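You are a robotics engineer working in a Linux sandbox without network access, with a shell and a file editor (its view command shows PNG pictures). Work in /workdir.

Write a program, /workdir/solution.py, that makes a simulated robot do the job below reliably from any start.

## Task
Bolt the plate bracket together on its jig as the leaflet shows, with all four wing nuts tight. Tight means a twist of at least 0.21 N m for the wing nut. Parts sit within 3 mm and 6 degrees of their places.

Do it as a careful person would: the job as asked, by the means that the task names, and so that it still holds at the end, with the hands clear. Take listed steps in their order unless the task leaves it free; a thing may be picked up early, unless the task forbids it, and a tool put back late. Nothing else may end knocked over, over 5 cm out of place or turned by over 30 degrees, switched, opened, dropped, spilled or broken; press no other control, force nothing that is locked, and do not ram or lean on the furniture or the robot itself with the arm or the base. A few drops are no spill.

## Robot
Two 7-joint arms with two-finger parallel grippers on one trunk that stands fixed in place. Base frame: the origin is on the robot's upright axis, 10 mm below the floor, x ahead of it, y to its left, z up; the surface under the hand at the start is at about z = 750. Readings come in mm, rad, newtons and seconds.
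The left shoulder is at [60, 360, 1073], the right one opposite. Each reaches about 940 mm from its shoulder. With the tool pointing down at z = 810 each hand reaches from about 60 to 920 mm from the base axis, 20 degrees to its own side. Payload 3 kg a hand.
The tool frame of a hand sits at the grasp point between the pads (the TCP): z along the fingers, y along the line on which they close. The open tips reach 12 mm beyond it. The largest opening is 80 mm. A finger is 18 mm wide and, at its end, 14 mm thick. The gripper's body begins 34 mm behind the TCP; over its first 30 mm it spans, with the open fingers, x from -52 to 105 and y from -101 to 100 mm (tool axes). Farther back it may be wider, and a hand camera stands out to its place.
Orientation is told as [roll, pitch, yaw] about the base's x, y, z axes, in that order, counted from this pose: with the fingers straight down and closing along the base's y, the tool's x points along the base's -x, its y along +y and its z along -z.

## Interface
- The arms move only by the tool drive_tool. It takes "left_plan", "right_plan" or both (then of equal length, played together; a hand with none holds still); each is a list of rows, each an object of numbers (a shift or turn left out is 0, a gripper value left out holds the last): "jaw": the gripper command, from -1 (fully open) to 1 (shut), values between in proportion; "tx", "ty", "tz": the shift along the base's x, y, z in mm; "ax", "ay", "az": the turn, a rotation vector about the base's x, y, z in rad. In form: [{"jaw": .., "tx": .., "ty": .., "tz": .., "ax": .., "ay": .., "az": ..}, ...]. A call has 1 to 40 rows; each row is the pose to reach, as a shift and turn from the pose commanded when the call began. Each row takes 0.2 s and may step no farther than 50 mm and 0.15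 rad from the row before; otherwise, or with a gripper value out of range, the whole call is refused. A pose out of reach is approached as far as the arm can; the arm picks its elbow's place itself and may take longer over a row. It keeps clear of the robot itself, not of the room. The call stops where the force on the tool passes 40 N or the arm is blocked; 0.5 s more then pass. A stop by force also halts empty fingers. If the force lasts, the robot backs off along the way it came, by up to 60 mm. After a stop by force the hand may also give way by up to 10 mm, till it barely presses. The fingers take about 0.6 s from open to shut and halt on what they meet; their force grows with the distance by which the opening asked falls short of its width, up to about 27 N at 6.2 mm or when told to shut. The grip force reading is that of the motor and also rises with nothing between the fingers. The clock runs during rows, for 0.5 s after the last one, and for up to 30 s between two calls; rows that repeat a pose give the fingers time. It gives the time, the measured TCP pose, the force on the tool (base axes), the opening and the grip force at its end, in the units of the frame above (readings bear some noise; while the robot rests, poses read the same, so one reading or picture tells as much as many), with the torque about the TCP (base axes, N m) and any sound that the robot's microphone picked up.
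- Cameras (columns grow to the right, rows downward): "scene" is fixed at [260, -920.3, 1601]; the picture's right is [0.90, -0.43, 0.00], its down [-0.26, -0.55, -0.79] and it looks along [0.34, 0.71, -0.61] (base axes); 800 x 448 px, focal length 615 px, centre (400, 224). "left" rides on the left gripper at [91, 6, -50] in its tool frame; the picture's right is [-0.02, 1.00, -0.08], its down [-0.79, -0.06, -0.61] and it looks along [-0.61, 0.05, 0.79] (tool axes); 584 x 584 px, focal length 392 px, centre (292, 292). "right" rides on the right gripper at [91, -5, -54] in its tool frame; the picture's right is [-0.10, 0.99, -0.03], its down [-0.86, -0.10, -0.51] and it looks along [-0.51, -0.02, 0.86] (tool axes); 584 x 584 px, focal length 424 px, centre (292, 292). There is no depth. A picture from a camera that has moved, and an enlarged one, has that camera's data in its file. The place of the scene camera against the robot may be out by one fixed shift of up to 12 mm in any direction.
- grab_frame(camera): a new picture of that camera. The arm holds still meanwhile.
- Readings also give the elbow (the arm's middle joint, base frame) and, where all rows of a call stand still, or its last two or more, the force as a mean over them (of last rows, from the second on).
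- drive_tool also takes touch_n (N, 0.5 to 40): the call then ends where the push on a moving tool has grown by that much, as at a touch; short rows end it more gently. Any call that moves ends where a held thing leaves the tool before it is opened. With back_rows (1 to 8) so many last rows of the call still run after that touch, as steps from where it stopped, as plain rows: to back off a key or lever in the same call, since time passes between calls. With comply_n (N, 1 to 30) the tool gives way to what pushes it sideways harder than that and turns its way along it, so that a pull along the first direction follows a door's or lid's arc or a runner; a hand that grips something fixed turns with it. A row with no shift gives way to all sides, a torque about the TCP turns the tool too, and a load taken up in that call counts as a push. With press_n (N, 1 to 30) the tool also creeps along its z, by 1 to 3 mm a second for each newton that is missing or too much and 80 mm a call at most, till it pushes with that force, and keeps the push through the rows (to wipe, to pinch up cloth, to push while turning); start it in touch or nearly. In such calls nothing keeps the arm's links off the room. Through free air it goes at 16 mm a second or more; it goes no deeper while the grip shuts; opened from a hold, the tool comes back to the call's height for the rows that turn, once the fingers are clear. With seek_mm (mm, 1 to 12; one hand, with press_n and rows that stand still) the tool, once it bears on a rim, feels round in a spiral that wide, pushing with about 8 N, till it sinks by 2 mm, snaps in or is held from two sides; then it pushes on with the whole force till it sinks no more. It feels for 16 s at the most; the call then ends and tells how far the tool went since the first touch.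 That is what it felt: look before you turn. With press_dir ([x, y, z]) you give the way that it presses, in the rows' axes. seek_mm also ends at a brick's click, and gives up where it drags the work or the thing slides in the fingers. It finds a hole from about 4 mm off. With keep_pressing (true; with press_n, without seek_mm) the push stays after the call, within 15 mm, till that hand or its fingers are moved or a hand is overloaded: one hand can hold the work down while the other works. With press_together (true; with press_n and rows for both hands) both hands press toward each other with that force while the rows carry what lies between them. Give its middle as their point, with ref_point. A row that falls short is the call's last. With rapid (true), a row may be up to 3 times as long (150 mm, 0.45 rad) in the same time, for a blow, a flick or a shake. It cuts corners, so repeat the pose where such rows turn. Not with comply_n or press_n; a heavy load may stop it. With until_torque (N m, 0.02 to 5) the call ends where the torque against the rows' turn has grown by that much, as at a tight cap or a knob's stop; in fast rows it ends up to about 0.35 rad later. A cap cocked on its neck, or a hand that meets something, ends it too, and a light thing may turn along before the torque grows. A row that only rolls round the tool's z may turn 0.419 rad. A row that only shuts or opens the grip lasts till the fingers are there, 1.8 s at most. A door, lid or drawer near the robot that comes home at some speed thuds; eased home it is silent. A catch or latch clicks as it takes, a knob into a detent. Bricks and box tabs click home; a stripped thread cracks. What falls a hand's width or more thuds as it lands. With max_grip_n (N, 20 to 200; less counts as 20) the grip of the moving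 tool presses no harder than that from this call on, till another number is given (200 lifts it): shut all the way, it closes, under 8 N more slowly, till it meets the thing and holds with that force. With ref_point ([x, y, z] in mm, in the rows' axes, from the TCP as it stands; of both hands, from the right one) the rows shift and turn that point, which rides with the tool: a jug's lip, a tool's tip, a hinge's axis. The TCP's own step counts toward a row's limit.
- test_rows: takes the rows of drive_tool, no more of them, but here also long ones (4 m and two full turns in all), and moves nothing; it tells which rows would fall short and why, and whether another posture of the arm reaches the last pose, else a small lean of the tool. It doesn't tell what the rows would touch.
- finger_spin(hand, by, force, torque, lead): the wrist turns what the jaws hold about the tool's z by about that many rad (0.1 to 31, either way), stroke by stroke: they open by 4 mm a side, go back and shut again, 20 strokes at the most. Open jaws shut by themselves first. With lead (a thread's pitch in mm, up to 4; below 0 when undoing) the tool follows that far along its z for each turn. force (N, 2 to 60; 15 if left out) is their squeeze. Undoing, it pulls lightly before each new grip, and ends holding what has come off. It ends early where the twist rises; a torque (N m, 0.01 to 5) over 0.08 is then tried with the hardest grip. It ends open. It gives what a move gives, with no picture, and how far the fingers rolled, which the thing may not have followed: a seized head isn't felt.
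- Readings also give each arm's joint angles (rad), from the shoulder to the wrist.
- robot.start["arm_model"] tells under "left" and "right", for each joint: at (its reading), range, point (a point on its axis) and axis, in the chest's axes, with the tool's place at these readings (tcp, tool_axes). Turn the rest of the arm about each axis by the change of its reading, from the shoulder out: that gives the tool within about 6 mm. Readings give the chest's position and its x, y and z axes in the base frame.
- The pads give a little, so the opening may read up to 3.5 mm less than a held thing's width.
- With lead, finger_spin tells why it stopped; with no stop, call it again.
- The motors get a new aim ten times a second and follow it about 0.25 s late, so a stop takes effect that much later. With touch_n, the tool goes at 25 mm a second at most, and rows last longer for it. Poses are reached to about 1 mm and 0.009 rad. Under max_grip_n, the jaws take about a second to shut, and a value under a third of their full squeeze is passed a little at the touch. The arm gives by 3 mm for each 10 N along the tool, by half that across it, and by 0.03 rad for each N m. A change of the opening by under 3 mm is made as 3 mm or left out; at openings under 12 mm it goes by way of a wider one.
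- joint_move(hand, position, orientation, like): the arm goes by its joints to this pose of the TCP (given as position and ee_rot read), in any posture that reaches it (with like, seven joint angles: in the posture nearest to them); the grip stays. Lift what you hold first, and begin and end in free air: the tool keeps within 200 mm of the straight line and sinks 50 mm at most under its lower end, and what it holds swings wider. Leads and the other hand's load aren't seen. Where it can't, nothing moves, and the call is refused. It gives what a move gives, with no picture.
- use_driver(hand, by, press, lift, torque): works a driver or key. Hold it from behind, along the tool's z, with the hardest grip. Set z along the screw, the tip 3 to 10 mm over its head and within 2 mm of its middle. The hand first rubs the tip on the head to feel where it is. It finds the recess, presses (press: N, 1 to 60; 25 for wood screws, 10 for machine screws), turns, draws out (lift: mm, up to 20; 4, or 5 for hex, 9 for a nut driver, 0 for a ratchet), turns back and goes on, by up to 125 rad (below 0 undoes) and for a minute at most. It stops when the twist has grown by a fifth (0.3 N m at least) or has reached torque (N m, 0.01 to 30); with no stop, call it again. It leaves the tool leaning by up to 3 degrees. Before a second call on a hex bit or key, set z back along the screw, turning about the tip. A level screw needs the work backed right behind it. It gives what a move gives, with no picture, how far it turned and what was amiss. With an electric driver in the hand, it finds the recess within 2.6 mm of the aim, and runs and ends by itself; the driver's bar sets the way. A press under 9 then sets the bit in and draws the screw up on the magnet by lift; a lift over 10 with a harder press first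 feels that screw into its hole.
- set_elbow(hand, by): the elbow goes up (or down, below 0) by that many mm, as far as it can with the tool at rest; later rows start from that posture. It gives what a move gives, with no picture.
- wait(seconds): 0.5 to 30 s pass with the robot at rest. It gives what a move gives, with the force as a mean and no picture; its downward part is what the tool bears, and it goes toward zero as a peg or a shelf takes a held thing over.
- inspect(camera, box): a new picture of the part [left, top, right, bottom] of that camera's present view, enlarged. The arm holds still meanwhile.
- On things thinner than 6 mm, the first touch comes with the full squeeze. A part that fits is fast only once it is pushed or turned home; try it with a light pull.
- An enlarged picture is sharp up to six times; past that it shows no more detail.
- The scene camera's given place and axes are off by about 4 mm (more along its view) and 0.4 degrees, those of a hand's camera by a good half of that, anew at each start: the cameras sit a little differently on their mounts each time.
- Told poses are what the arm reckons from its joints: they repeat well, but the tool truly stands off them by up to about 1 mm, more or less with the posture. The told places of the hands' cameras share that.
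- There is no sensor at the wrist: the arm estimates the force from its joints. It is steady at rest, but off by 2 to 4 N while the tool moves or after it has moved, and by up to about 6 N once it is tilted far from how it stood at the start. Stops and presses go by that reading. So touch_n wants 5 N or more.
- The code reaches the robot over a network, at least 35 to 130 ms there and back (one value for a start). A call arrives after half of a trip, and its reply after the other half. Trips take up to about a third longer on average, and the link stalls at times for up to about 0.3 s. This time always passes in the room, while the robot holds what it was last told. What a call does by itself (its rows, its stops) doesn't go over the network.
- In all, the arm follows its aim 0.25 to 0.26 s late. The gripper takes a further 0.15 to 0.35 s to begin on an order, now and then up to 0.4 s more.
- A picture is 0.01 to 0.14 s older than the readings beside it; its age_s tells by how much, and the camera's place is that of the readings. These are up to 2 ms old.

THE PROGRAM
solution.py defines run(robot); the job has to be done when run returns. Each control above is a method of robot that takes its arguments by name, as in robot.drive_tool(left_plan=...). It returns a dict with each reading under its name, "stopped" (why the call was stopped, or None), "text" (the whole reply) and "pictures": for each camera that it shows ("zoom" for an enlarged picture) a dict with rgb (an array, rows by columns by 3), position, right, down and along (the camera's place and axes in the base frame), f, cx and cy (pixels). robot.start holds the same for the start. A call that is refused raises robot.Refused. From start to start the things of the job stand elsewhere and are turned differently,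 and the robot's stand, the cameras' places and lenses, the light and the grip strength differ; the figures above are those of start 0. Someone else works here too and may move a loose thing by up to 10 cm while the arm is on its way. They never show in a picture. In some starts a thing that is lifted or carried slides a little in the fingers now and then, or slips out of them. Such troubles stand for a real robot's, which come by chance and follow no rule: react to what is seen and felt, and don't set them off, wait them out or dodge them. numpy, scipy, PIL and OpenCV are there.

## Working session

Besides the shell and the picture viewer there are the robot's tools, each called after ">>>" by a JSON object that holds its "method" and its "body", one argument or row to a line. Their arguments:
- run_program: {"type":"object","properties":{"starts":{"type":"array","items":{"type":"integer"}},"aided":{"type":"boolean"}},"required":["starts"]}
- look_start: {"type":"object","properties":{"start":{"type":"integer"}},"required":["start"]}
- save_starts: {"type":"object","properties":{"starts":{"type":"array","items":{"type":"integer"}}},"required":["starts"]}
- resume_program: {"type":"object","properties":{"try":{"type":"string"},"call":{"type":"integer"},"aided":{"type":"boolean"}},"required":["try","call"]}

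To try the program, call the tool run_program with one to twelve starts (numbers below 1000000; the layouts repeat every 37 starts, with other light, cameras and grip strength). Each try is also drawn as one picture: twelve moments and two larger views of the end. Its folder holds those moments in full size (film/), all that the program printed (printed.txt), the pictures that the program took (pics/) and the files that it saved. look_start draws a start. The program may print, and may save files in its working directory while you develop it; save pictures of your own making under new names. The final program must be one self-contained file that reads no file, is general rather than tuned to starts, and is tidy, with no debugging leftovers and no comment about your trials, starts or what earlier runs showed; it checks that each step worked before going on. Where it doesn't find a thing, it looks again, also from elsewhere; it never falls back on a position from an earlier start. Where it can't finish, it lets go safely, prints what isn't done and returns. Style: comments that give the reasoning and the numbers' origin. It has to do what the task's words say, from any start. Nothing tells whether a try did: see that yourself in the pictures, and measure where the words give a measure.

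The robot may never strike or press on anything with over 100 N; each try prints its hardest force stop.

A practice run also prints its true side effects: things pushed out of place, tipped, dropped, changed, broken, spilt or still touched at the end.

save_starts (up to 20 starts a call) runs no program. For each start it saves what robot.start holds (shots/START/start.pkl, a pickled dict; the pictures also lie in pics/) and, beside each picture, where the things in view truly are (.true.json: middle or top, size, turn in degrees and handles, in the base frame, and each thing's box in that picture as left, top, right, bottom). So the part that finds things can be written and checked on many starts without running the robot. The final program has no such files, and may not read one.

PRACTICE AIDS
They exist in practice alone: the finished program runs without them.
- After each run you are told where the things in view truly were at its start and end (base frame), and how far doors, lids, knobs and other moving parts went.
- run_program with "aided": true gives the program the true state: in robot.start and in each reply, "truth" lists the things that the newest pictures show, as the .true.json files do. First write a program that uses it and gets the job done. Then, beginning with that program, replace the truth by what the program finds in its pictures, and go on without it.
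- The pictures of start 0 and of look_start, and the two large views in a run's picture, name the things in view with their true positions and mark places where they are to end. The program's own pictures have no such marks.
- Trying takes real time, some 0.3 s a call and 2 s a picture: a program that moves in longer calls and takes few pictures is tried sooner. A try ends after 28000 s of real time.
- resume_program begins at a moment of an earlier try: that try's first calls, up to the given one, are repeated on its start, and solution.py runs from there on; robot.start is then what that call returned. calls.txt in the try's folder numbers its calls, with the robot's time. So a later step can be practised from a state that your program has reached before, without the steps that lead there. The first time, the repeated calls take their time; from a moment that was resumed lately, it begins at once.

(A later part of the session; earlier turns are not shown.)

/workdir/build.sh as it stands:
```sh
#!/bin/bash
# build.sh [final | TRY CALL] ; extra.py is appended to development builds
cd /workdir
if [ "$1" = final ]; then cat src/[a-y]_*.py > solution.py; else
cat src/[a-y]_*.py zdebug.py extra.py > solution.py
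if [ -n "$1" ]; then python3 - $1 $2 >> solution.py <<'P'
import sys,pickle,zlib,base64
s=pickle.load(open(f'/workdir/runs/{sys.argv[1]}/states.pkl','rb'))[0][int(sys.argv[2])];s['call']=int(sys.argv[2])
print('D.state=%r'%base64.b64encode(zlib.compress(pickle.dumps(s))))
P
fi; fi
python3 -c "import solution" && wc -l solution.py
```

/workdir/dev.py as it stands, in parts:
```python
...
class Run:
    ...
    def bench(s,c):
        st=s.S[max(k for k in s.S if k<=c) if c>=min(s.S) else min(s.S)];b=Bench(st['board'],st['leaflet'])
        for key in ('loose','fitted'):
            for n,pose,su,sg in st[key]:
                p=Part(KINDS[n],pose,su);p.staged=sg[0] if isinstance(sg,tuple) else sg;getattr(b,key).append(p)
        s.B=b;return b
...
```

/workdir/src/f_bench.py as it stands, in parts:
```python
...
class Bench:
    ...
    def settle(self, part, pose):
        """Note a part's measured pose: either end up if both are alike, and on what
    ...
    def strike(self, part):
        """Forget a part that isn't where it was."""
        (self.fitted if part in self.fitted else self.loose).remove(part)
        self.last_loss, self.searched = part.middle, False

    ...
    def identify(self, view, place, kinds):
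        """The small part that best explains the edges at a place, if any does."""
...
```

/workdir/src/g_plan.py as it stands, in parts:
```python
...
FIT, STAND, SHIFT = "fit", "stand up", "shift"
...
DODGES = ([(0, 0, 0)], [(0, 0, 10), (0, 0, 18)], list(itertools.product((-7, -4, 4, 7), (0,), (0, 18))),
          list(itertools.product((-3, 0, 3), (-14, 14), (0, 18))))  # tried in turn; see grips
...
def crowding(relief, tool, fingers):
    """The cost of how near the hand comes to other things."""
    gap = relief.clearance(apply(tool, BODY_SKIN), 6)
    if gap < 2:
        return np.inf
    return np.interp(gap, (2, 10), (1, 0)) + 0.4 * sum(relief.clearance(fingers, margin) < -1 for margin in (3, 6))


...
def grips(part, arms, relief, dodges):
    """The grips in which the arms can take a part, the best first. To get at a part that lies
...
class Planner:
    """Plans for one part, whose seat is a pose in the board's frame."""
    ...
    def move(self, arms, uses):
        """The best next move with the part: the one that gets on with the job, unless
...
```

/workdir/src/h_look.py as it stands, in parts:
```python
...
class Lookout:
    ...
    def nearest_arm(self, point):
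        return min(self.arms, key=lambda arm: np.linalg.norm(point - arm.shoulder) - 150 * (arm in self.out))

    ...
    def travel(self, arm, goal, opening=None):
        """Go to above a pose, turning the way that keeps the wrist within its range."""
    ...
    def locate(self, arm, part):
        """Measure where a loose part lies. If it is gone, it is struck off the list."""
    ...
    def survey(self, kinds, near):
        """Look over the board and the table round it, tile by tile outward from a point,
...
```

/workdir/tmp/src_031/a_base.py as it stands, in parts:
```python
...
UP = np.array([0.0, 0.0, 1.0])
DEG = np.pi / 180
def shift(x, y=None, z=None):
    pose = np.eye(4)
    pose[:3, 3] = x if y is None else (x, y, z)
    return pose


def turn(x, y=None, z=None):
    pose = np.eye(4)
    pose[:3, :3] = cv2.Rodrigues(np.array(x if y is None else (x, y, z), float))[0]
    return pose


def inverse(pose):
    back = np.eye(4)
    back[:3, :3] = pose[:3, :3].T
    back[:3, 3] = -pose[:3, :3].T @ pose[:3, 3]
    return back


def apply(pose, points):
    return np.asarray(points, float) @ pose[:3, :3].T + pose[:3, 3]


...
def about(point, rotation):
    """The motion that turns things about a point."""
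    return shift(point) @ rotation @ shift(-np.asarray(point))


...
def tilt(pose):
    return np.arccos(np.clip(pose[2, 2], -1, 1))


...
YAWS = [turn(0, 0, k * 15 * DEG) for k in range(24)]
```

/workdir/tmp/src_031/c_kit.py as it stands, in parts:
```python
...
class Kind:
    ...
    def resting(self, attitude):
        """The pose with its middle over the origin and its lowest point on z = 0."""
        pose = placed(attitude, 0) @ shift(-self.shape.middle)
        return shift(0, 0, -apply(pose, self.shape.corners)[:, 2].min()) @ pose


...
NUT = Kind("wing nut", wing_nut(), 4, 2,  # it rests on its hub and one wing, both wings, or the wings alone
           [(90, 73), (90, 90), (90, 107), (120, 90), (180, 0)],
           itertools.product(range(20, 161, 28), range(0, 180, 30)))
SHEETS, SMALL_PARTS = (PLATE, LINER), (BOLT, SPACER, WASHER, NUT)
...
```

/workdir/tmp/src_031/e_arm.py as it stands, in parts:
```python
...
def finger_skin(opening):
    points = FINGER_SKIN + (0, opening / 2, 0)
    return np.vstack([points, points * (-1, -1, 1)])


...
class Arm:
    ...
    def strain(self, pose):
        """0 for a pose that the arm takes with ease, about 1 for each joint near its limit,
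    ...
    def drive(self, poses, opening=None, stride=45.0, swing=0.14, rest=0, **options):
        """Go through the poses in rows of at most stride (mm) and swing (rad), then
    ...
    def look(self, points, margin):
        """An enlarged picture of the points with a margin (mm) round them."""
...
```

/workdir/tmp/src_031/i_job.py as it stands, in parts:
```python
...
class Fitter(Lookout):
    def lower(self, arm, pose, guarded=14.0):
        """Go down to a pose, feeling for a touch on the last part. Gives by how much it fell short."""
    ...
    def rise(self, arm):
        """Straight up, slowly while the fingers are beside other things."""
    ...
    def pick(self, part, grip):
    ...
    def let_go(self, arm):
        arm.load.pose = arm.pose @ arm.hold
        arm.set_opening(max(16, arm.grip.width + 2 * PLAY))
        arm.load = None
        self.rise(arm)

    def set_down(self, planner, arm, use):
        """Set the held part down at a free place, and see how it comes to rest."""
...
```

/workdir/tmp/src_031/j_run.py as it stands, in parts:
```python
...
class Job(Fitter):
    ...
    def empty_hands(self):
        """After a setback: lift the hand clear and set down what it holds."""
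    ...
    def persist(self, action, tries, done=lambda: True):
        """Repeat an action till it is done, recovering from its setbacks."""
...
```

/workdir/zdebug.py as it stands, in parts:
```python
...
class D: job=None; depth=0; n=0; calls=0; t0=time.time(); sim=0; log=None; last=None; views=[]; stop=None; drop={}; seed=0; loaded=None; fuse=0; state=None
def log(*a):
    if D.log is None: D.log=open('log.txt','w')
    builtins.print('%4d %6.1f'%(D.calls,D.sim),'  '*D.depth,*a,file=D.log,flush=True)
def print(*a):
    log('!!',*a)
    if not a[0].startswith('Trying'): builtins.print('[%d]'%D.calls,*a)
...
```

View /workdir/tmp/m.jpg

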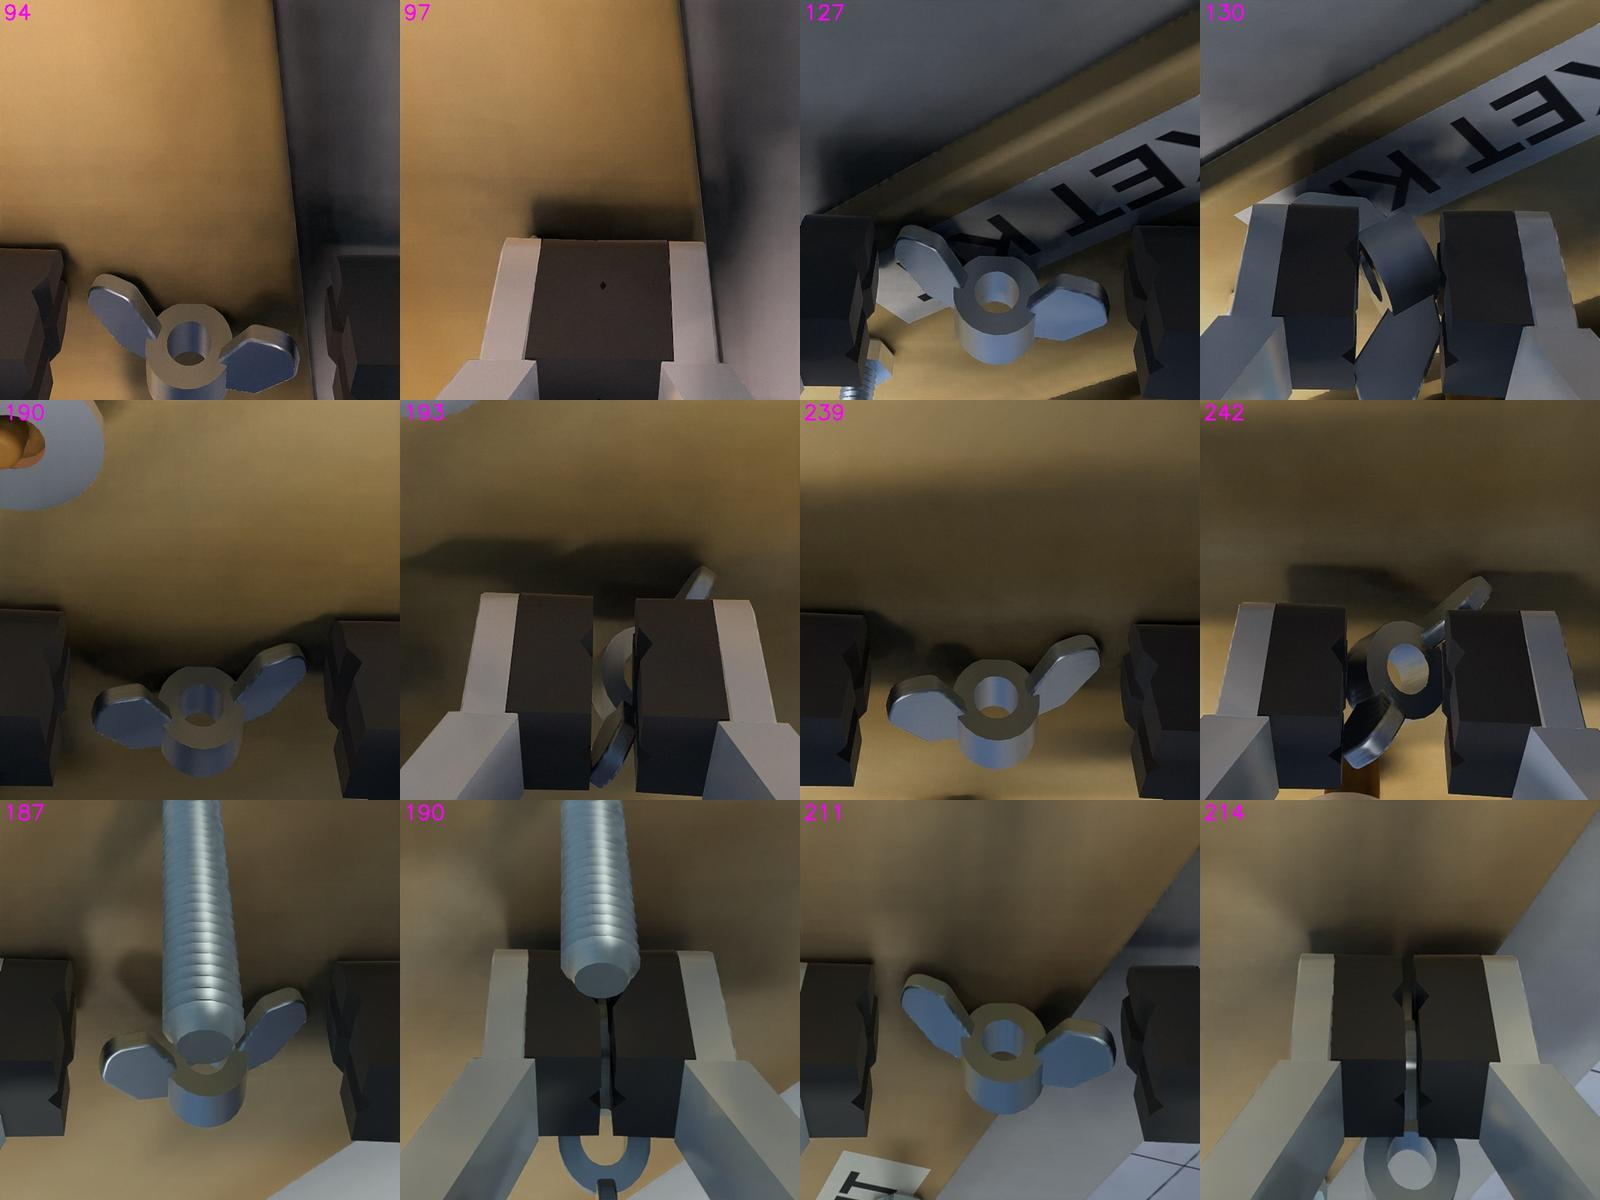

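```bash
cd /workdir && grep -h TRIAL runs/032_start{38,118,119,120,114}/log.txt | awk '{print $NF}' | sort -n | uniq -c | tr '\n' ';'; cat > extra.py <<'E'
NV=5
def trial(j,part,variant):
    pl=Planner(j.bench,j.arms,part,shift(0,30,50))
    if part.upright:
        j.locate(j.nearest_arm(part.middle),part)
        G=[g for g in grips(part,j.arms,pl.relief,DODGES[0]) if FIT in g.uses]
        if not G or G[0].cost>1.5: part.stuck=True;return False
        g=G[0];arm=g.arm;j.pick(part,g)
        pt=[p for c,p in pl.spots if np.linalg.norm((p-arm.shoulder)[:2])<720][0]
        opts=[shift(pt+UP)@NUT.resting(yaw@turn(g.tool[:3,1]*s*52*DEG)@part.pose)@inverse(arm.hold) for yaw in YAWS for s in (1,-1)]
        tool=min(opts,key=lambda t:arm.strain(t)+crowding(pl.relief,t,t[None,:3,3]))
        j.travel(arm,tool);j.lower(arm,tool);j.let_go(arm)
        seen=j.bench.identify(arm.look(part.middle,50),part.middle,[NUT])
        if seen: j.bench.settle(part,seen.pose);part.eye=seen.eye
        else: j.bench.strike(part)
        log('TIPPED %.0f'%(tilt(part.pose)/DEG));return False
    m=pl.move(j.arms,(STAND,))
    if m.grip is None or m.grip.cost>2.5: part.stuck=True;return False
    arm=m.grip.arm;j.locate(arm,part)
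    pl=Planner(j.bench,j.arms,part,shift(0,30,50));m=pl.move([arm],(STAND,))
    if m.grip is None: part.stuck=not part.upright;return False
    g=m.grip
    if tilt(part.pose)>105*DEG:
        t=tilt(part.pose);j.pick(part,g);j.set_down(pl,arm,STAND);log('LAY %.0f %.0f'%(t/DEG,tilt(part.pose)/DEG));return False
    tool=g.tool;line=part.pose[:3,0]*np.sign(part.pose[:3,0]@tool[:3,1]);slope=np.arcsin(line[2])
    cant={1:6,2:10}.get(variant,0)*DEG*slope/(17*DEG)
    low=lambda t:apply(t,finger_skin(g.opening))[:,2].min()
    t2=about(tool[:3,3]-5.5*UP,turn(np.cross(tool[:3,1],UP)*cant))@tool;tool=shift(0,0,low(tool)-low(t2))@t2
    j.travel(arm,tool,g.opening);short=j.lower(arm,tool)
    if variant in (0,3): arm.drive([shift(0,0,max(.9,short+.4))@tool],rest=1)
    z=arm.pose[2,3]-tool[2,3]-short
    st=arm.drive([arm.aim],0,rest=2,**({'max_grip_n':20} if variant in (3,4) else {}));w=arm.width;gf=D.grasp[arm.side]
    arm.look(part.middle,30)
    arm.drive([shift(0,0,6)@tool],stride=3,rest=4);w2=arm.width
    log('TRIAL',variant,'ok' if w2>28 else 'FAIL',arm.side,'short %.1f up %.1f'%(short,z),w,w2,'slope %.0f'%(slope/DEG),'gf',gf,'STOP' if st else '')
    if w2>28: arm.drive([shift(0,0,short+.3)@tool],stride=3,rest=1)
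    arm.drive([arm.aim],g.opening,rest=2,max_grip_n=200);j.rise(arm)
    if w2<=28:
        seen=j.bench.identify(arm.look(part.middle,50),part.middle,[NUT])
        if seen: j.bench.settle(part,seen.pose);part.eye=seen.eye
        else: j.bench.strike(part)
    return True
D.grasp={}
_read=Arm.read
def read(a,r): D.grasp[a.side]=r[a.side+'_grasp_force'];return _read(a,r)
Arm.read=read
def work(j):
    j.persist(j.find_bench,3);n=0;k=0
    while D.sim<1500:
        try:
            if not j.bench.searched: j.survey(SHEETS,j.bench.last_loss);j.survey(SMALL_PARTS,j.bench.last_loss);j.bench.searched=True
            N=[p for p in j.bench.loose if p.kind is NUT and not p.stuck]
            N=[p for p in N if abs(tilt(p.pose)/DEG-90)<10] or [p for p in N if not p.upright] or N
            if not N: return
            k+=1;n+=trial(j,N[(n//NV)%len(N)],n%NV)
        except j.troubles as e:
            print('Trying',e);j.empty_hands()
Job.work=work
E
./build.sh
```

```text
      3 -19;     48 -18;     62 -17;      7 -16;      2 -0;      2 0;      1 1;      1 16;     20 17;     33 18;     23 19;2222 solution.py
```

>>> {"method": "run_program", "body": {
  "starts": [115,121,89,47,84,52],
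  "aided": true
}}

```text
start 115: the program ran to its end; ended at 800 s after 404 calls; force stops 0; side effects: none; picture: runs/033_start115/film.png
truly, at the start (base frame, mm): slim bracket plate middle [602.0, 305.0, 756.0], turned 97.0 degrees; grey felt liner middle [672.0, 513.0, 757.0], turned -6.0 degrees; slim bracket plate middle [660.0, 620.0, 756.0], turned -1.0 degrees; long bolt middle [618.0, 444.0, 760.0], turned 38.0 degrees; white spacer middle [543.0, 385.0, 749.0], turned -150.0 degrees; wide washer middle [672.0, 142.0, 751.0], turned -103.0 degrees; long bolt middle [728.0, 142.0, 760.0], turned 109.0 degrees; white spacer middle [570.0, -83.0, 749.0], turned -39.0 degrees; wide washer middle [680.0, 85.0, 751.0], turned 96.0 degrees; long bolt middle [790.0, 64.0, 760.0], turned 166.0 degrees; white spacer middle [841.0, 142.0, 749.0], turned 80.0 degrees; wide washer middle [687.0, 27.0, 751.0], turned 105.0 degrees; long bolt middle [863.0, 215.0, 751.0], turned -46.0 degrees; white spacer middle [677.0, -89.0, 740.0], turned -28.0 degrees; wide washer middle [694.0, -31.0, 751.0], turned -107.0 degrees; wing nut middle [801.0, 5.0, 747.0], turned 80.0 degrees
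truly, at the end (base frame, mm): slim bracket plate middle [602.0, 305.0, 756.0], turned 97.0 degrees; grey felt liner middle [672.0, 512.0, 757.0], turned -6.0 degrees; slim bracket plate middle [660.0, 620.0, 756.0], turned -1.0 degrees; long bolt middle [618.0, 444.0, 760.0], turned 38.0 degrees; white spacer middle [543.0, 385.0, 749.0], turned -150.0 degrees; wide washer middle [672.0, 142.0, 751.0], turned -103.0 degrees; long bolt middle [728.0, 142.0, 760.0], turned 109.0 degrees; white spacer middle [570.0, -83.0, 749.0], turned -39.0 degrees; wide washer middle [680.0, 85.0, 751.0], turned 96.0 degrees; long bolt middle [790.0, 64.0, 760.0], turned 166.0 degrees; white spacer middle [841.0, 142.0, 749.0], turned 80.0 degrees; wide washer middle [687.0, 27.0, 751.0], turned 105.0 degrees; long bolt middle [863.0, 215.0, 751.0], turned -46.0 degrees; white spacer middle [677.0, -89.0, 740.0], turned -28.0 degrees; wide washer middle [694.0, -31.0, 751.0], turned -107.0 degrees; wing nut middle [801.0, 3.0, 747.0], turned 80.0 degrees
[402] The bracket is bolted together, with all four wing nuts tight.
[404] fitted 0 real 803 MB 384

start 121: the program ran to its end; ended at 889 s after 445 calls; force stops 0; side effects: none; picture: runs/033_start121/film.png
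truly, at the start (base frame, mm): slim bracket plate middle [609.0, 149.0, 773.0], turned 87.0 degrees; grey felt liner middle [710.0, 348.0, 774.0], turned 155.0 degrees; slim bracket plate middle [722.0, 453.0, 773.0], turned 167.0 degrees; long bolt middle [541.0, 79.0, 777.0], turned -51.0 degrees; white spacer middle [823.0, -151.0, 766.0], turned 63.0 degrees; wide washer middle [650.0, -24.0, 769.0], turned 69.0 degrees; long bolt middle [770.0, -63.0, 777.0], turned -179.0 degrees; white spacer middle [818.0, -203.0, 766.0], turned -117.0 degrees; wide washer middle [648.0, -81.0, 769.0], turned 104.0 degrees; long bolt middle [667.0, 32.0, 777.0], turned -121.0 degrees; white spacer middle [829.0, 154.0, 766.0], turned 4.0 degrees; wide washer middle [645.0, -139.0, 769.0], turned 99.0 degrees; long bolt middle [693.0, -61.0, 777.0], turned -32.0 degrees; white spacer middle [601.0, -238.0, 766.0], turned 82.0 degrees; wide washer middle [642.0, -197.0, 769.0], turned 90.0 degrees; wing nut middle [521.0, -120.0, 764.0], turned -12.0 degrees
truly, at the end (base frame, mm): slim bracket plate middle [609.0, 149.0, 773.0], turned 87.0 degrees; grey felt liner middle [710.0, 348.0, 774.0], turned 155.0 degrees; slim bracket plate middle [722.0, 453.0, 773.0], turned 167.0 degrees; long bolt middle [542.0, 79.0, 777.0], turned -51.0 degrees; white spacer middle [823.0, -151.0, 766.0], turned 63.0 degrees; wide washer middle [650.0, -24.0, 769.0], turned 69.0 degrees; long bolt middle [770.0, -63.0, 777.0], turned -179.0 degrees; white spacer middle [818.0, -203.0, 766.0], turned -117.0 degrees; wide washer middle [648.0, -81.0, 769.0], turned 104.0 degrees; long bolt middle [667.0, 32.0, 777.0], turned -121.0 degrees; white spacer middle [830.0, 154.0, 766.0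], turned 4.0 degrees; wide washer middle [645.0, -139.0, 769.0], turned 99.0 degrees; long bolt middle [693.0, -61.0, 777.0], turned -32.0 degrees; white spacer middle [601.0, -238.0, 766.0], turned 82.0 degrees; wide washer middle [642.0, -197.0, 769.0], turned 90.0 degrees; wing nut middle [608.0, -10.0, 764.0], turned -9.0 degrees
[442] The bracket is bolted together, with all four wing nuts tight.
[445] fitted 0 real 956 MB 392

start 89: the program ran to its end; ended at 1525 s after 746 calls; force stops 2, the hardest at 40 N; side effects: none; picture: runs/033_start89/film.png
truly, at the start (base frame, mm): slim bracket plate middle [533.0, 43.0, 761.0], turned 85.0 degrees; grey felt liner middle [652.0, 235.0, 762.0], turned -179.0 degrees; slim bracket plate middle [656.0, 340.0, 761.0], turned -22.0 degrees; long bolt middle [499.0, -198.0, 765.0], turned 175.0 degrees; white spacer middle [613.0, -347.0, 753.0], turned 40.0 degrees; wide washer middle [568.0, -131.0, 756.0], turned -82.0 degrees; white spacer middle [730.0, -311.0, 753.0], turned -144.0 degrees; wide washer middle [562.0, -189.0, 756.0], turned -112.0 degrees; long bolt middle [521.0, -135.0, 765.0], turned -126.0 degrees; white spacer middle [758.0, -72.0, 753.0], turned -120.0 degrees; wide washer middle [557.0, -247.0, 756.0], turned 89.0 degrees; long bolt middle [509.0, -250.0, 765.0], turned -93.0 degrees; white spacer middle [422.0, -222.0, 753.0], turned 91.0 degrees; wide washer middle [551.0, -305.0, 756.0], turned 84.0 degrees; wing nut middle [446.0, -62.0, 752.0], turned 16.0 degrees; wing nut middle [774.0, -99.0, 745.0], turned -67.0 degrees
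truly, at the end (base frame, mm): slim bracket plate middle [533.0, 43.0, 761.0], turned 85.0 degrees; grey felt liner middle [652.0, 235.0, 762.0], turned -179.0 degrees; slim bracket plate middle [656.0, 340.0, 761.0], turned -22.0 degrees; long bolt middle [499.0, -198.0, 765.0], turned 175.0 degrees; white spacer middle [613.0, -346.0, 753.0], turned 40.0 degrees; wide washer middle [568.0, -131.0, 756.0], turned -82.0 degrees; white spacer middle [730.0, -311.0, 753.0], turned -144.0 degrees; wide washer middle [562.0, -189.0, 756.0], turned -112.0 degrees; long bolt middle [535.0, -115.0, 750.0], turned 54.0 degrees; white spacer middle [758.0, -72.0, 753.0], turned -120.0 degrees; wide washer middle [557.0, -247.0, 756.0], turned 89.0 degrees; long bolt middle [509.0, -250.0, 765.0], turned -93.0 degrees; white spacer middle [422.0, -222.0, 753.0], turned 91.0 degrees; wide washer middle [551.0, -305.0, 756.0], turned 84.0 degrees; wing nut middle [487.0, -77.0, 754.0], turned 36.0 degrees; wing nut middle [774.0, -99.0, 745.0], turned -67.0 degrees
[744] The bracket is bolted together, with all four wing nuts tight.
[746] fitted 0 real 1388 MB 393

start 47: the program ran to its end; ended at 829 s after 398 calls; force stops 1, the hardest at 40 N; side effects: none; picture: runs/033_start47/film.png
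truly, at the start (base frame, mm): slim bracket plate middle [609.0, 149.0, 772.0], turned 87.0 degrees; grey felt liner middle [710.0, 348.0, 773.0], turned 155.0 degrees; slim bracket plate middle [722.0, 453.0, 772.0], turned 167.0 degrees; long bolt middle [541.0, 79.0, 776.0], turned -51.0 degrees; white spacer middle [823.0, -151.0, 764.0], turned 63.0 degrees; wide washer middle [650.0, -24.0, 767.0], turned 69.0 degrees; long bolt middle [770.0, -63.0, 776.0], turned -179.0 degrees; white spacer middle [818.0, -203.0, 764.0], turned -117.0 degrees; wide washer middle [648.0, -81.0, 767.0], turned 104.0 degrees; long bolt middle [667.0, 32.0, 776.0], turned -121.0 degrees; white spacer middle [829.0, 154.0, 764.0], turned 4.0 degrees; wide washer middle [645.0, -139.0, 767.0], turned 99.0 degrees; long bolt middle [693.0, -61.0, 776.0], turned -32.0 degrees; white spacer middle [601.0, -238.0, 764.0], turned 82.0 degrees; wide washer middle [642.0, -197.0, 767.0], turned 90.0 degrees; wing nut middle [521.0, -120.0, 763.0], turned -12.0 degrees
truly, at the end (base frame, mm): slim bracket plate middle [609.0, 149.0, 772.0], turned 87.0 degrees; grey felt liner middle [710.0, 348.0, 773.0], turned 155.0 degrees; slim bracket plate middle [722.0, 453.0, 772.0], turned 167.0 degrees; long bolt middle [534.0, 54.0, 760.0], turned -15.0 degrees; wide washer middle [650.0, -24.0, 767.0], turned 69.0 degrees; long bolt middle [770.0, -63.0, 776.0], turned -179.0 degrees; wide washer middle [648.0, -81.0, 767.0], turned 104.0 degrees; long bolt middle [667.0, 32.0, 776.0], turned -121.0 degrees; white spacer middle [830.0, 154.0, 764.0], turned 4.0 degrees; long bolt middle [693.0, -61.0, 776.0], turned -32.0 degrees; white spacer middle [601.0, -238.0, 764.0], turned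 82.0 degrees; wide washer middle [642.0, -197.0, 767.0], turned 90.0 degrees; wing nut middle [628.0, 6.0, 762.0], turned -74.0 degrees; wing nut middle [847.0, -56.0, 754.0], turned -71.0 degrees; wing nut middle [541.0, 99.0, 763.0], turned 107.0 degrees; wing nut middle [677.0, -18.0, 762.0], turned 12.0 degrees
[396] The bracket is bolted together, with all four wing nuts tight.
[398] fitted 0 real 843 MB 388

start 84: the program ran to its end; ended at 1360 s after 690 calls; force stops 1, the hardest at 40 N; side effects: none; picture: runs/033_start84/film.png
truly, at the start (base frame, mm): slim bracket plate middle [609.0, 149.0, 764.0], turned 87.0 degrees; grey felt liner middle [710.0, 348.0, 765.0], turned 155.0 degrees; slim bracket plate middle [722.0, 453.0, 764.0], turned 167.0 degrees; long bolt middle [541.0, 79.0, 768.0], turned -51.0 degrees; white spacer middle [823.0, -151.0, 756.0], turned 63.0 degrees; wide washer middle [650.0, -24.0, 759.0], turned 69.0 degrees; long bolt middle [770.0, -63.0, 768.0], turned -179.0 degrees; white spacer middle [818.0, -203.0, 756.0], turned -117.0 degrees; wide washer middle [648.0, -81.0, 759.0], turned 104.0 degrees; long bolt middle [667.0, 32.0, 768.0], turned -121.0 degrees; white spacer middle [829.0, 154.0, 756.0], turned 4.0 degrees; wide washer middle [645.0, -139.0, 759.0], turned 99.0 degrees; long bolt middle [693.0, -61.0, 768.0], turned -32.0 degrees; white spacer middle [601.0, -238.0, 756.0], turned 82.0 degrees; wide washer middle [642.0, -197.0, 759.0], turned 90.0 degrees; wing nut middle [521.0, -120.0, 755.0], turned -12.0 degrees
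truly, at the end (base frame, mm): slim bracket plate middle [609.0, 149.0, 764.0], turned 87.0 degrees; grey felt liner middle [710.0, 348.0, 765.0], turned 155.0 degrees; slim bracket plate middle [722.0, 453.0, 764.0], turned 167.0 degrees; long bolt middle [542.0, 79.0, 768.0], turned -51.0 degrees; white spacer middle [823.0, -151.0, 756.0], turned 63.0 degrees; wide washer middle [650.0, -24.0, 759.0], turned 69.0 degrees; long bolt middle [770.0, -63.0, 768.0], turned -179.0 degrees; white spacer middle [818.0, -203.0, 756.0], turned -117.0 degrees; wide washer middle [648.0, -81.0, 759.0], turned 104.0 degrees; long bolt middle [667.0, 32.0, 768.0], turned -121.0 degrees; white spacer middle [830.0, 154.0, 756.0], turned 4.0 degrees; wide washer middle [645.0, -139.0, 759.0], turned 99.0 degrees; long bolt middle [693.0, -61.0, 768.0], turned -32.0 degrees; white spacer middle [601.0, -238.0, 756.0], turned 82.0 degrees; wide washer middle [642.0, -197.0, 759.0], turned 90.0 degrees; wing nut middle [582.0, 12.0, 754.0], turned 113.0 degrees
[688] The bracket is bolted together, with all four wing nuts tight.
[690] fitted 0 real 1277 MB 381

start 52: the program ran to its end; ended at 989 s after 531 calls; force stops 3, the hardest at 41 N; side effects: none; picture: runs/033_start52/film.png
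truly, at the start (base frame, mm): slim bracket plate middle [533.0, 43.0, 767.0], turned 85.0 degrees; grey felt liner middle [652.0, 235.0, 768.0], turned -179.0 degrees; slim bracket plate middle [656.0, 340.0, 767.0], turned -22.0 degrees; long bolt middle [499.0, -198.0, 771.0], turned 175.0 degrees; white spacer middle [613.0, -347.0, 759.0], turned 40.0 degrees; wide washer middle [568.0, -131.0, 762.0], turned -82.0 degrees; long bolt middle [449.0, 7.0, 771.0], turned 23.0 degrees; white spacer middle [730.0, -311.0, 759.0], turned -144.0 degrees; wide washer middle [562.0, -189.0, 762.0], turned -112.0 degrees; long bolt middle [521.0, -135.0, 771.0], turned -126.0 degrees; white spacer middle [758.0, -72.0, 759.0], turned -120.0 degrees; wide washer middle [557.0, -247.0, 762.0], turned 89.0 degrees; long bolt middle [509.0, -250.0, 771.0], turned -93.0 degrees; white spacer middle [422.0, -222.0, 759.0], turned 91.0 degrees; wide washer middle [551.0, -305.0, 762.0], turned 84.0 degrees; wing nut middle [446.0, -62.0, 758.0], turned 16.0 degrees
truly, at the end (base frame, mm): slim bracket plate middle [533.0, 43.0, 767.0], turned 85.0 degrees; grey felt liner middle [652.0, 235.0, 768.0], turned -179.0 degrees; slim bracket plate middle [656.0, 340.0, 767.0], turned -22.0 degrees; long bolt middle [499.0, -198.0, 771.0], turned 175.0 degrees; white spacer middle [613.0, -346.0, 759.0], turned 40.0 degrees; wide washer middle [568.0, -131.0, 762.0], turned -82.0 degrees; long bolt middle [449.0, 7.0, 771.0], turned 23.0 degrees; white spacer middle [730.0, -311.0, 759.0], turned -144.0 degrees; wide washer middle [562.0, -189.0, 762.0], turned -112.0 degrees; long bolt middle [521.0, -134.0, 771.0], turned -126.0 degrees; white spacer middle [758.0, -72.0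, 759.0], turned -120.0 degrees; wide washer middle [557.0, -247.0, 762.0], turned 89.0 degrees; long bolt middle [509.0, -250.0, 771.0], turned -93.0 degrees; white spacer middle [422.0, -222.0, 759.0], turned 91.0 degrees; wide washer middle [551.0, -305.0, 762.0], turned 84.0 degrees; wing nut middle [408.0, -31.0, 749.0], turned -150.0 degrees
[529] The bracket is bolted together, with all four wing nuts tight.
[531] fitted 0 real 923 MB 388
```

```bash
cd /workdir && for s in 115 121 89 47 84 52; do echo "== $s "; grep -h TRIAL runs/033_start$s/log.txt | awk '{printf "%s v%s %s %s up%s w%s/%s s%s g%s | ",$1,$4,$5,substr($6,1,1),$10,$11,$12,$14,$16}'; echo; done
```

```text
== 115 
103 v0 FAIL r up0.0 w1.3/1.3 s-0 g29.7 | 120 v1 FAIL l up0.0 w7.8/7.8 s-17 g29.8 | 133 v2 FAIL l up0.0 w20.5/7.8 s-17 g30.3 | 166 v3 ok l up0.0 w30.8/30.8 s-18 g17.9 | 179 v4 FAIL l up0.0 w2.3/2.3 s-17 g17.4 | 211 v0 ok l up0.0 w30.2/30.2 s19 g30.1 | 224 v1 ok l up0.0 w31.2/31.2 s20 g30.5 | 237 v2 FAIL l up0.0 w7.8/7.8 s17 g30.1 | 252 v3 ok l up0.0 w30.6/30.6 s17 g17.4 | 265 v4 ok l up0.0 w30.6/30.6 s20 g17.0 | 279 v0 ok l up0.1 w30.4/30.4 s20 g30.4 | 292 v1 ok l up0.0 w31.2/31.2 s18 g29.7 | 305 v2 FAIL l up0.0 w7.8/7.8 s19 g30.0 | 319 v3 ok l up0.0 w30.6/30.6 s18 g17.0 | 332 v4 ok l up0.0 w30.6/30.6 s18 g16.9 | 346 v0 FAIL l up0.0 w7.2/6.3 s18 g30.1 | 381 v1 FAIL r up0.0 w7.6/7.6 s18 g30.4 | 
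== 121 
97 v0 ok r up0.2 w30.4/30.4 s-1 g31.9 | 119 v1 FAIL r up0.0 w30.8/7.8 s-18 g32.2 | 134 v2 FAIL l up0.0 w7.8/7.8 s17 g31.9 | 150 v3 ok r up-0.1 w30.4/30.4 s-20 g17.9 | 183 v4 ok r up0.0 w30.4/30.4 s-18 g17.8 | 197 v0 FAIL r up0.1 w29.6/0.0 s-18 g31.7 | 212 v1 FAIL l up0.0 w30.8/7.8 s-17 g32.8 | 225 v2 FAIL l up0.0 w7.8/7.8 s-17 g32.2 | 241 v3 FAIL r up0.0 w11.7/11.3 s-18 g3.3 | 278 v4 FAIL l up0.0 w7.4/7.4 s-0 g19.1 | 292 v0 ok l up0.0 w30.4/30.4 s18 g31.4 | 305 v1 FAIL l up0.0 w30.8/7.8 s17 g32.0 | 318 v2 FAIL l up0.0 w7.8/7.8 s17 g32.4 | 350 v3 ok l up0.1 w30.4/30.4 s17 g18.1 | 363 v4 FAIL l up0.0 w8.2/7.8 s16 g18.6 | 378 v0 ok l up0.1 w30.4/30.4 s17 g32.6 | 391 v1 FAIL l up0.0 w30.8/8.2 s17 g31.8 | 423 v2 FAIL l up0.0 w0.0/0.0 s17 g24.6 | 439 v3 ok r up-0.2 w30.4/30.4 s-17 g18.1 | 
== 89 
117 v0 ok r up0.0 w30.5/30.5 s-2 g30.3 | 138 v1 FAIL r up0.0 w8.0/8.0 s18 g29.5 | 151 v2 FAIL r up0.0 w20.0/20.0 s17 g0.0 | 166 v3 ok r up0.0 w30.5/30.5 s17 g17.3 | 180 v4 FAIL r up0.0 w7.0/0.0 s17 g0.1 | 217 v0 FAIL r up0.0 w1.8/1.8 s-17 g29.6 | 252 v1 FAIL r up0.0 w9.2/9.2 s-17 g30.0 | 285 v2 ok r up0.0 w31.2/31.2 s-18 g30.2 | 299 v3 ok r up0.0 w30.5/30.5 s-17 g17.8 | 313 v4 FAIL r up0.0 w30.0/24.2 s-17 g17.5 | 356 v0 ok r up0.0 w30.5/30.5 s18 g29.5 | 370 v1 FAIL r up0.0 w31.0/8.0 s17 g29.7 | 405 v2 FAIL r up0.0 w7.8/7.8 s17 g30.0 | 440 v3 FAIL r up0.1 w8.0/8.0 s-18 g22.2 | 454 v4 FAIL r up0.0 w17.8/0.0 s-17 g0.0 | 494 v0 FAIL r up0.0 w1.8/1.8 s-17 g29.6 | 534 v1 FAIL r up0.0 w31.0/8.0 s-18 g29.8 | 567 v2 FAIL r up0.0 w8.0/8.0 s-17 g30.1 | 582 v3 FAIL r up0.1 w7.5/7.5 s-18 g24.2 | 596 v4 FAIL r up0.0 w30.5/11.0 s-18 g17.7 | 640 v0 FAIL r up0.0 w2.0/2.0 s-18 g30.0 | 675 v1 FAIL r up0.0 w11.5/11.5 s-18 g29.9 | 708 v2 FAIL l up0.0 w7.2/7.2 s-17 g30.0 | 741 v3 FAIL r up0.9 w1.5/0.0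 s-20 g0.0 | 
== 47 
100 v0 ok r up0.1 w30.4/30.4 s1 g26.8 | 127 v1 FAIL l up0.0 w30.8/7.8 s-17 g27.4 | 140 v2 FAIL l up0.0 w7.8/7.8 s17 g26.6 | 154 v3 FAIL l up1.0 w24.6/7.8 s16 g0.1 | 185 v4 FAIL l up0.0 w30.0/25.0 s17 g15.4 | 220 v0 FAIL l up-0.1 w29.6/0.0 s18 g27.0 | 255 v1 FAIL l up0.0 w8.2/7.8 s-17 g26.5 | 286 v2 FAIL l up0.0 w7.8/7.8 s-18 g26.6 | 319 v3 ok l up0.0 w30.4/30.4 s-17 g15.9 | 332 v4 FAIL l up0.0 w30.0/8.6 s-17 g14.2 | 370 v0 ok l up0.5 w30.4/30.4 s17 g27.2 | 
== 84 
97 v0 ok r up0.1 w30.4/30.4 s2 g20.5 | 111 v1 FAIL r up0.0 w31.2/8.1 s19 g20.9 | 124 v2 FAIL r up0.0 w7.9/7.9 s-17 g21.0 | 140 v3 ok l up0.1 w30.6/30.6 s16 g21.6 | 153 v4 ok l up0.0 w30.6/30.6 s17 g21.1 | 167 v0 ok l up0.0 w30.6/30.6 s17 g21.3 | 180 v1 ok l up0.0 w31.2/31.2 s17 g21.1 | 194 v2 FAIL l up0.0 w7.9/7.9 s17 g21.2 | 209 v3 ok l up0.0 w30.6/30.6 s17 g21.5 | 223 v4 ok l up0.0 w30.6/30.6 s17 g20.4 | 237 v0 ok l up0.0 w30.6/30.6 s17 g21.3 | 250 v1 FAIL l up0.0 w31.2/20.4 s17 g21.3 | 284 v2 FAIL l up0.0 w7.9/7.9 s17 g20.9 | 299 v3 ok l up0.1 w30.4/30.4 s18 g21.2 | 312 v4 ok l up0.0 w30.6/30.6 s19 g21.0 | 326 v0 ok l up0.0 w30.6/30.6 s18 g20.9 | 339 v1 FAIL l up0.0 w8.1/8.1 s18 g21.5 | 373 v2 FAIL l up0.0 w20.5/7.8 s-17 g21.2 | 387 v3 ok l up0.0 w30.6/30.6 s17 g20.9 | 400 v4 ok l up0.0 w30.6/30.6 s17 g20.5 | 414 v0 ok l up0.0 w30.6/30.6 s17 g21.3 | 427 v1 ok l up0.0 w31.2/31.2 s17 g21.0 | 440 v2 FAIL l up0.0 w7.9/7.9 s17 g21.1 | 454 v3 ok l up0.6 w30.6/30.6 s17 g20.7 | 467 v4 ok l up0.0 w30.6/30.6 s17 g21.1 | 481 v0 ok l up0.0 w30.6/30.6 s17 g21.2 | 494 v1 FAIL l up0.0 w20.5/8.1 s17 g21.1 | 525 v2 ok l up0.0 w28.9/28.6 s-18 g0.9 | 547 v3 ok l up0.7 w30.6/30.6 s-18 g20.9 | 560 v4 ok l up0.0 w30.6/30.6 s-17 g20.8 | 574 v0 ok l up0.0 w30.6/30.6 s-19 g21.3 | 587 v1 FAIL l up0.0 w20.9/20.8 s-18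 g20.9 | 618 v2 FAIL l up0.0 w7.9/7.9 s17 g21.1 | 632 v3 ok l up1.0 w30.6/30.6 s17 g21.1 | 645 v4 ok l up0.0 w30.7/30.6 s17 g20.7 | 659 v0 ok l up0.1 w30.6/30.6 s17 g21.1 | 672 v1 ok l up0.0 w31.2/31.2 s17 g20.9 | 685 v2 FAIL l up0.0 w7.9/7.9 s17 g20.8 | 
== 52 
145 v0 FAIL r up0.0 w2.0/2.0 s-0 g31.0 | 184 v1 ok r up0.0 w31.1/31.1 s17 g31.3 | 197 v2 FAIL r up0.0 w7.6/7.6 s16 g30.9 | 212 v3 ok r up0.1 w30.5/30.5 s17 g18.5 | 226 v4 ok r up0.0 w30.5/30.5 s17 g17.8 | 241 v0 ok r up0.0 w30.2/30.2 s17 g31.2 | 255 v1 FAIL r up0.0 w7.6/7.6 s18 g31.5 | 269 v2 FAIL r up0.0 w2.5/2.5 s17 g31.2 | 381 v3 ok r up0.1 w30.5/30.5 s17 g17.7 | 395 v4 ok r up0.0 w30.5/30.5 s17 g18.9 | 409 v0 ok r up0.1 w30.5/30.5 s17 g31.0 | 423 v1 FAIL r up0.0 w7.6/7.6 s18 g30.8 | 437 v2 FAIL r up0.0 w7.6/7.6 s17 g31.3 | 451 v3 ok r up0.0 w30.5/30.5 s17 g18.3 | 464 v4 ok r up0.0 w30.5/30.5 s18 g18.4 | 479 v0 ok r up0.0 w30.2/30.2 s18 g30.9 | 493 v1 FAIL r up0.0 w20.4/20.4 s17 g31.0 | 526 v2 FAIL r up0.0 w7.6/7.6 s18 g31.1 | 
```

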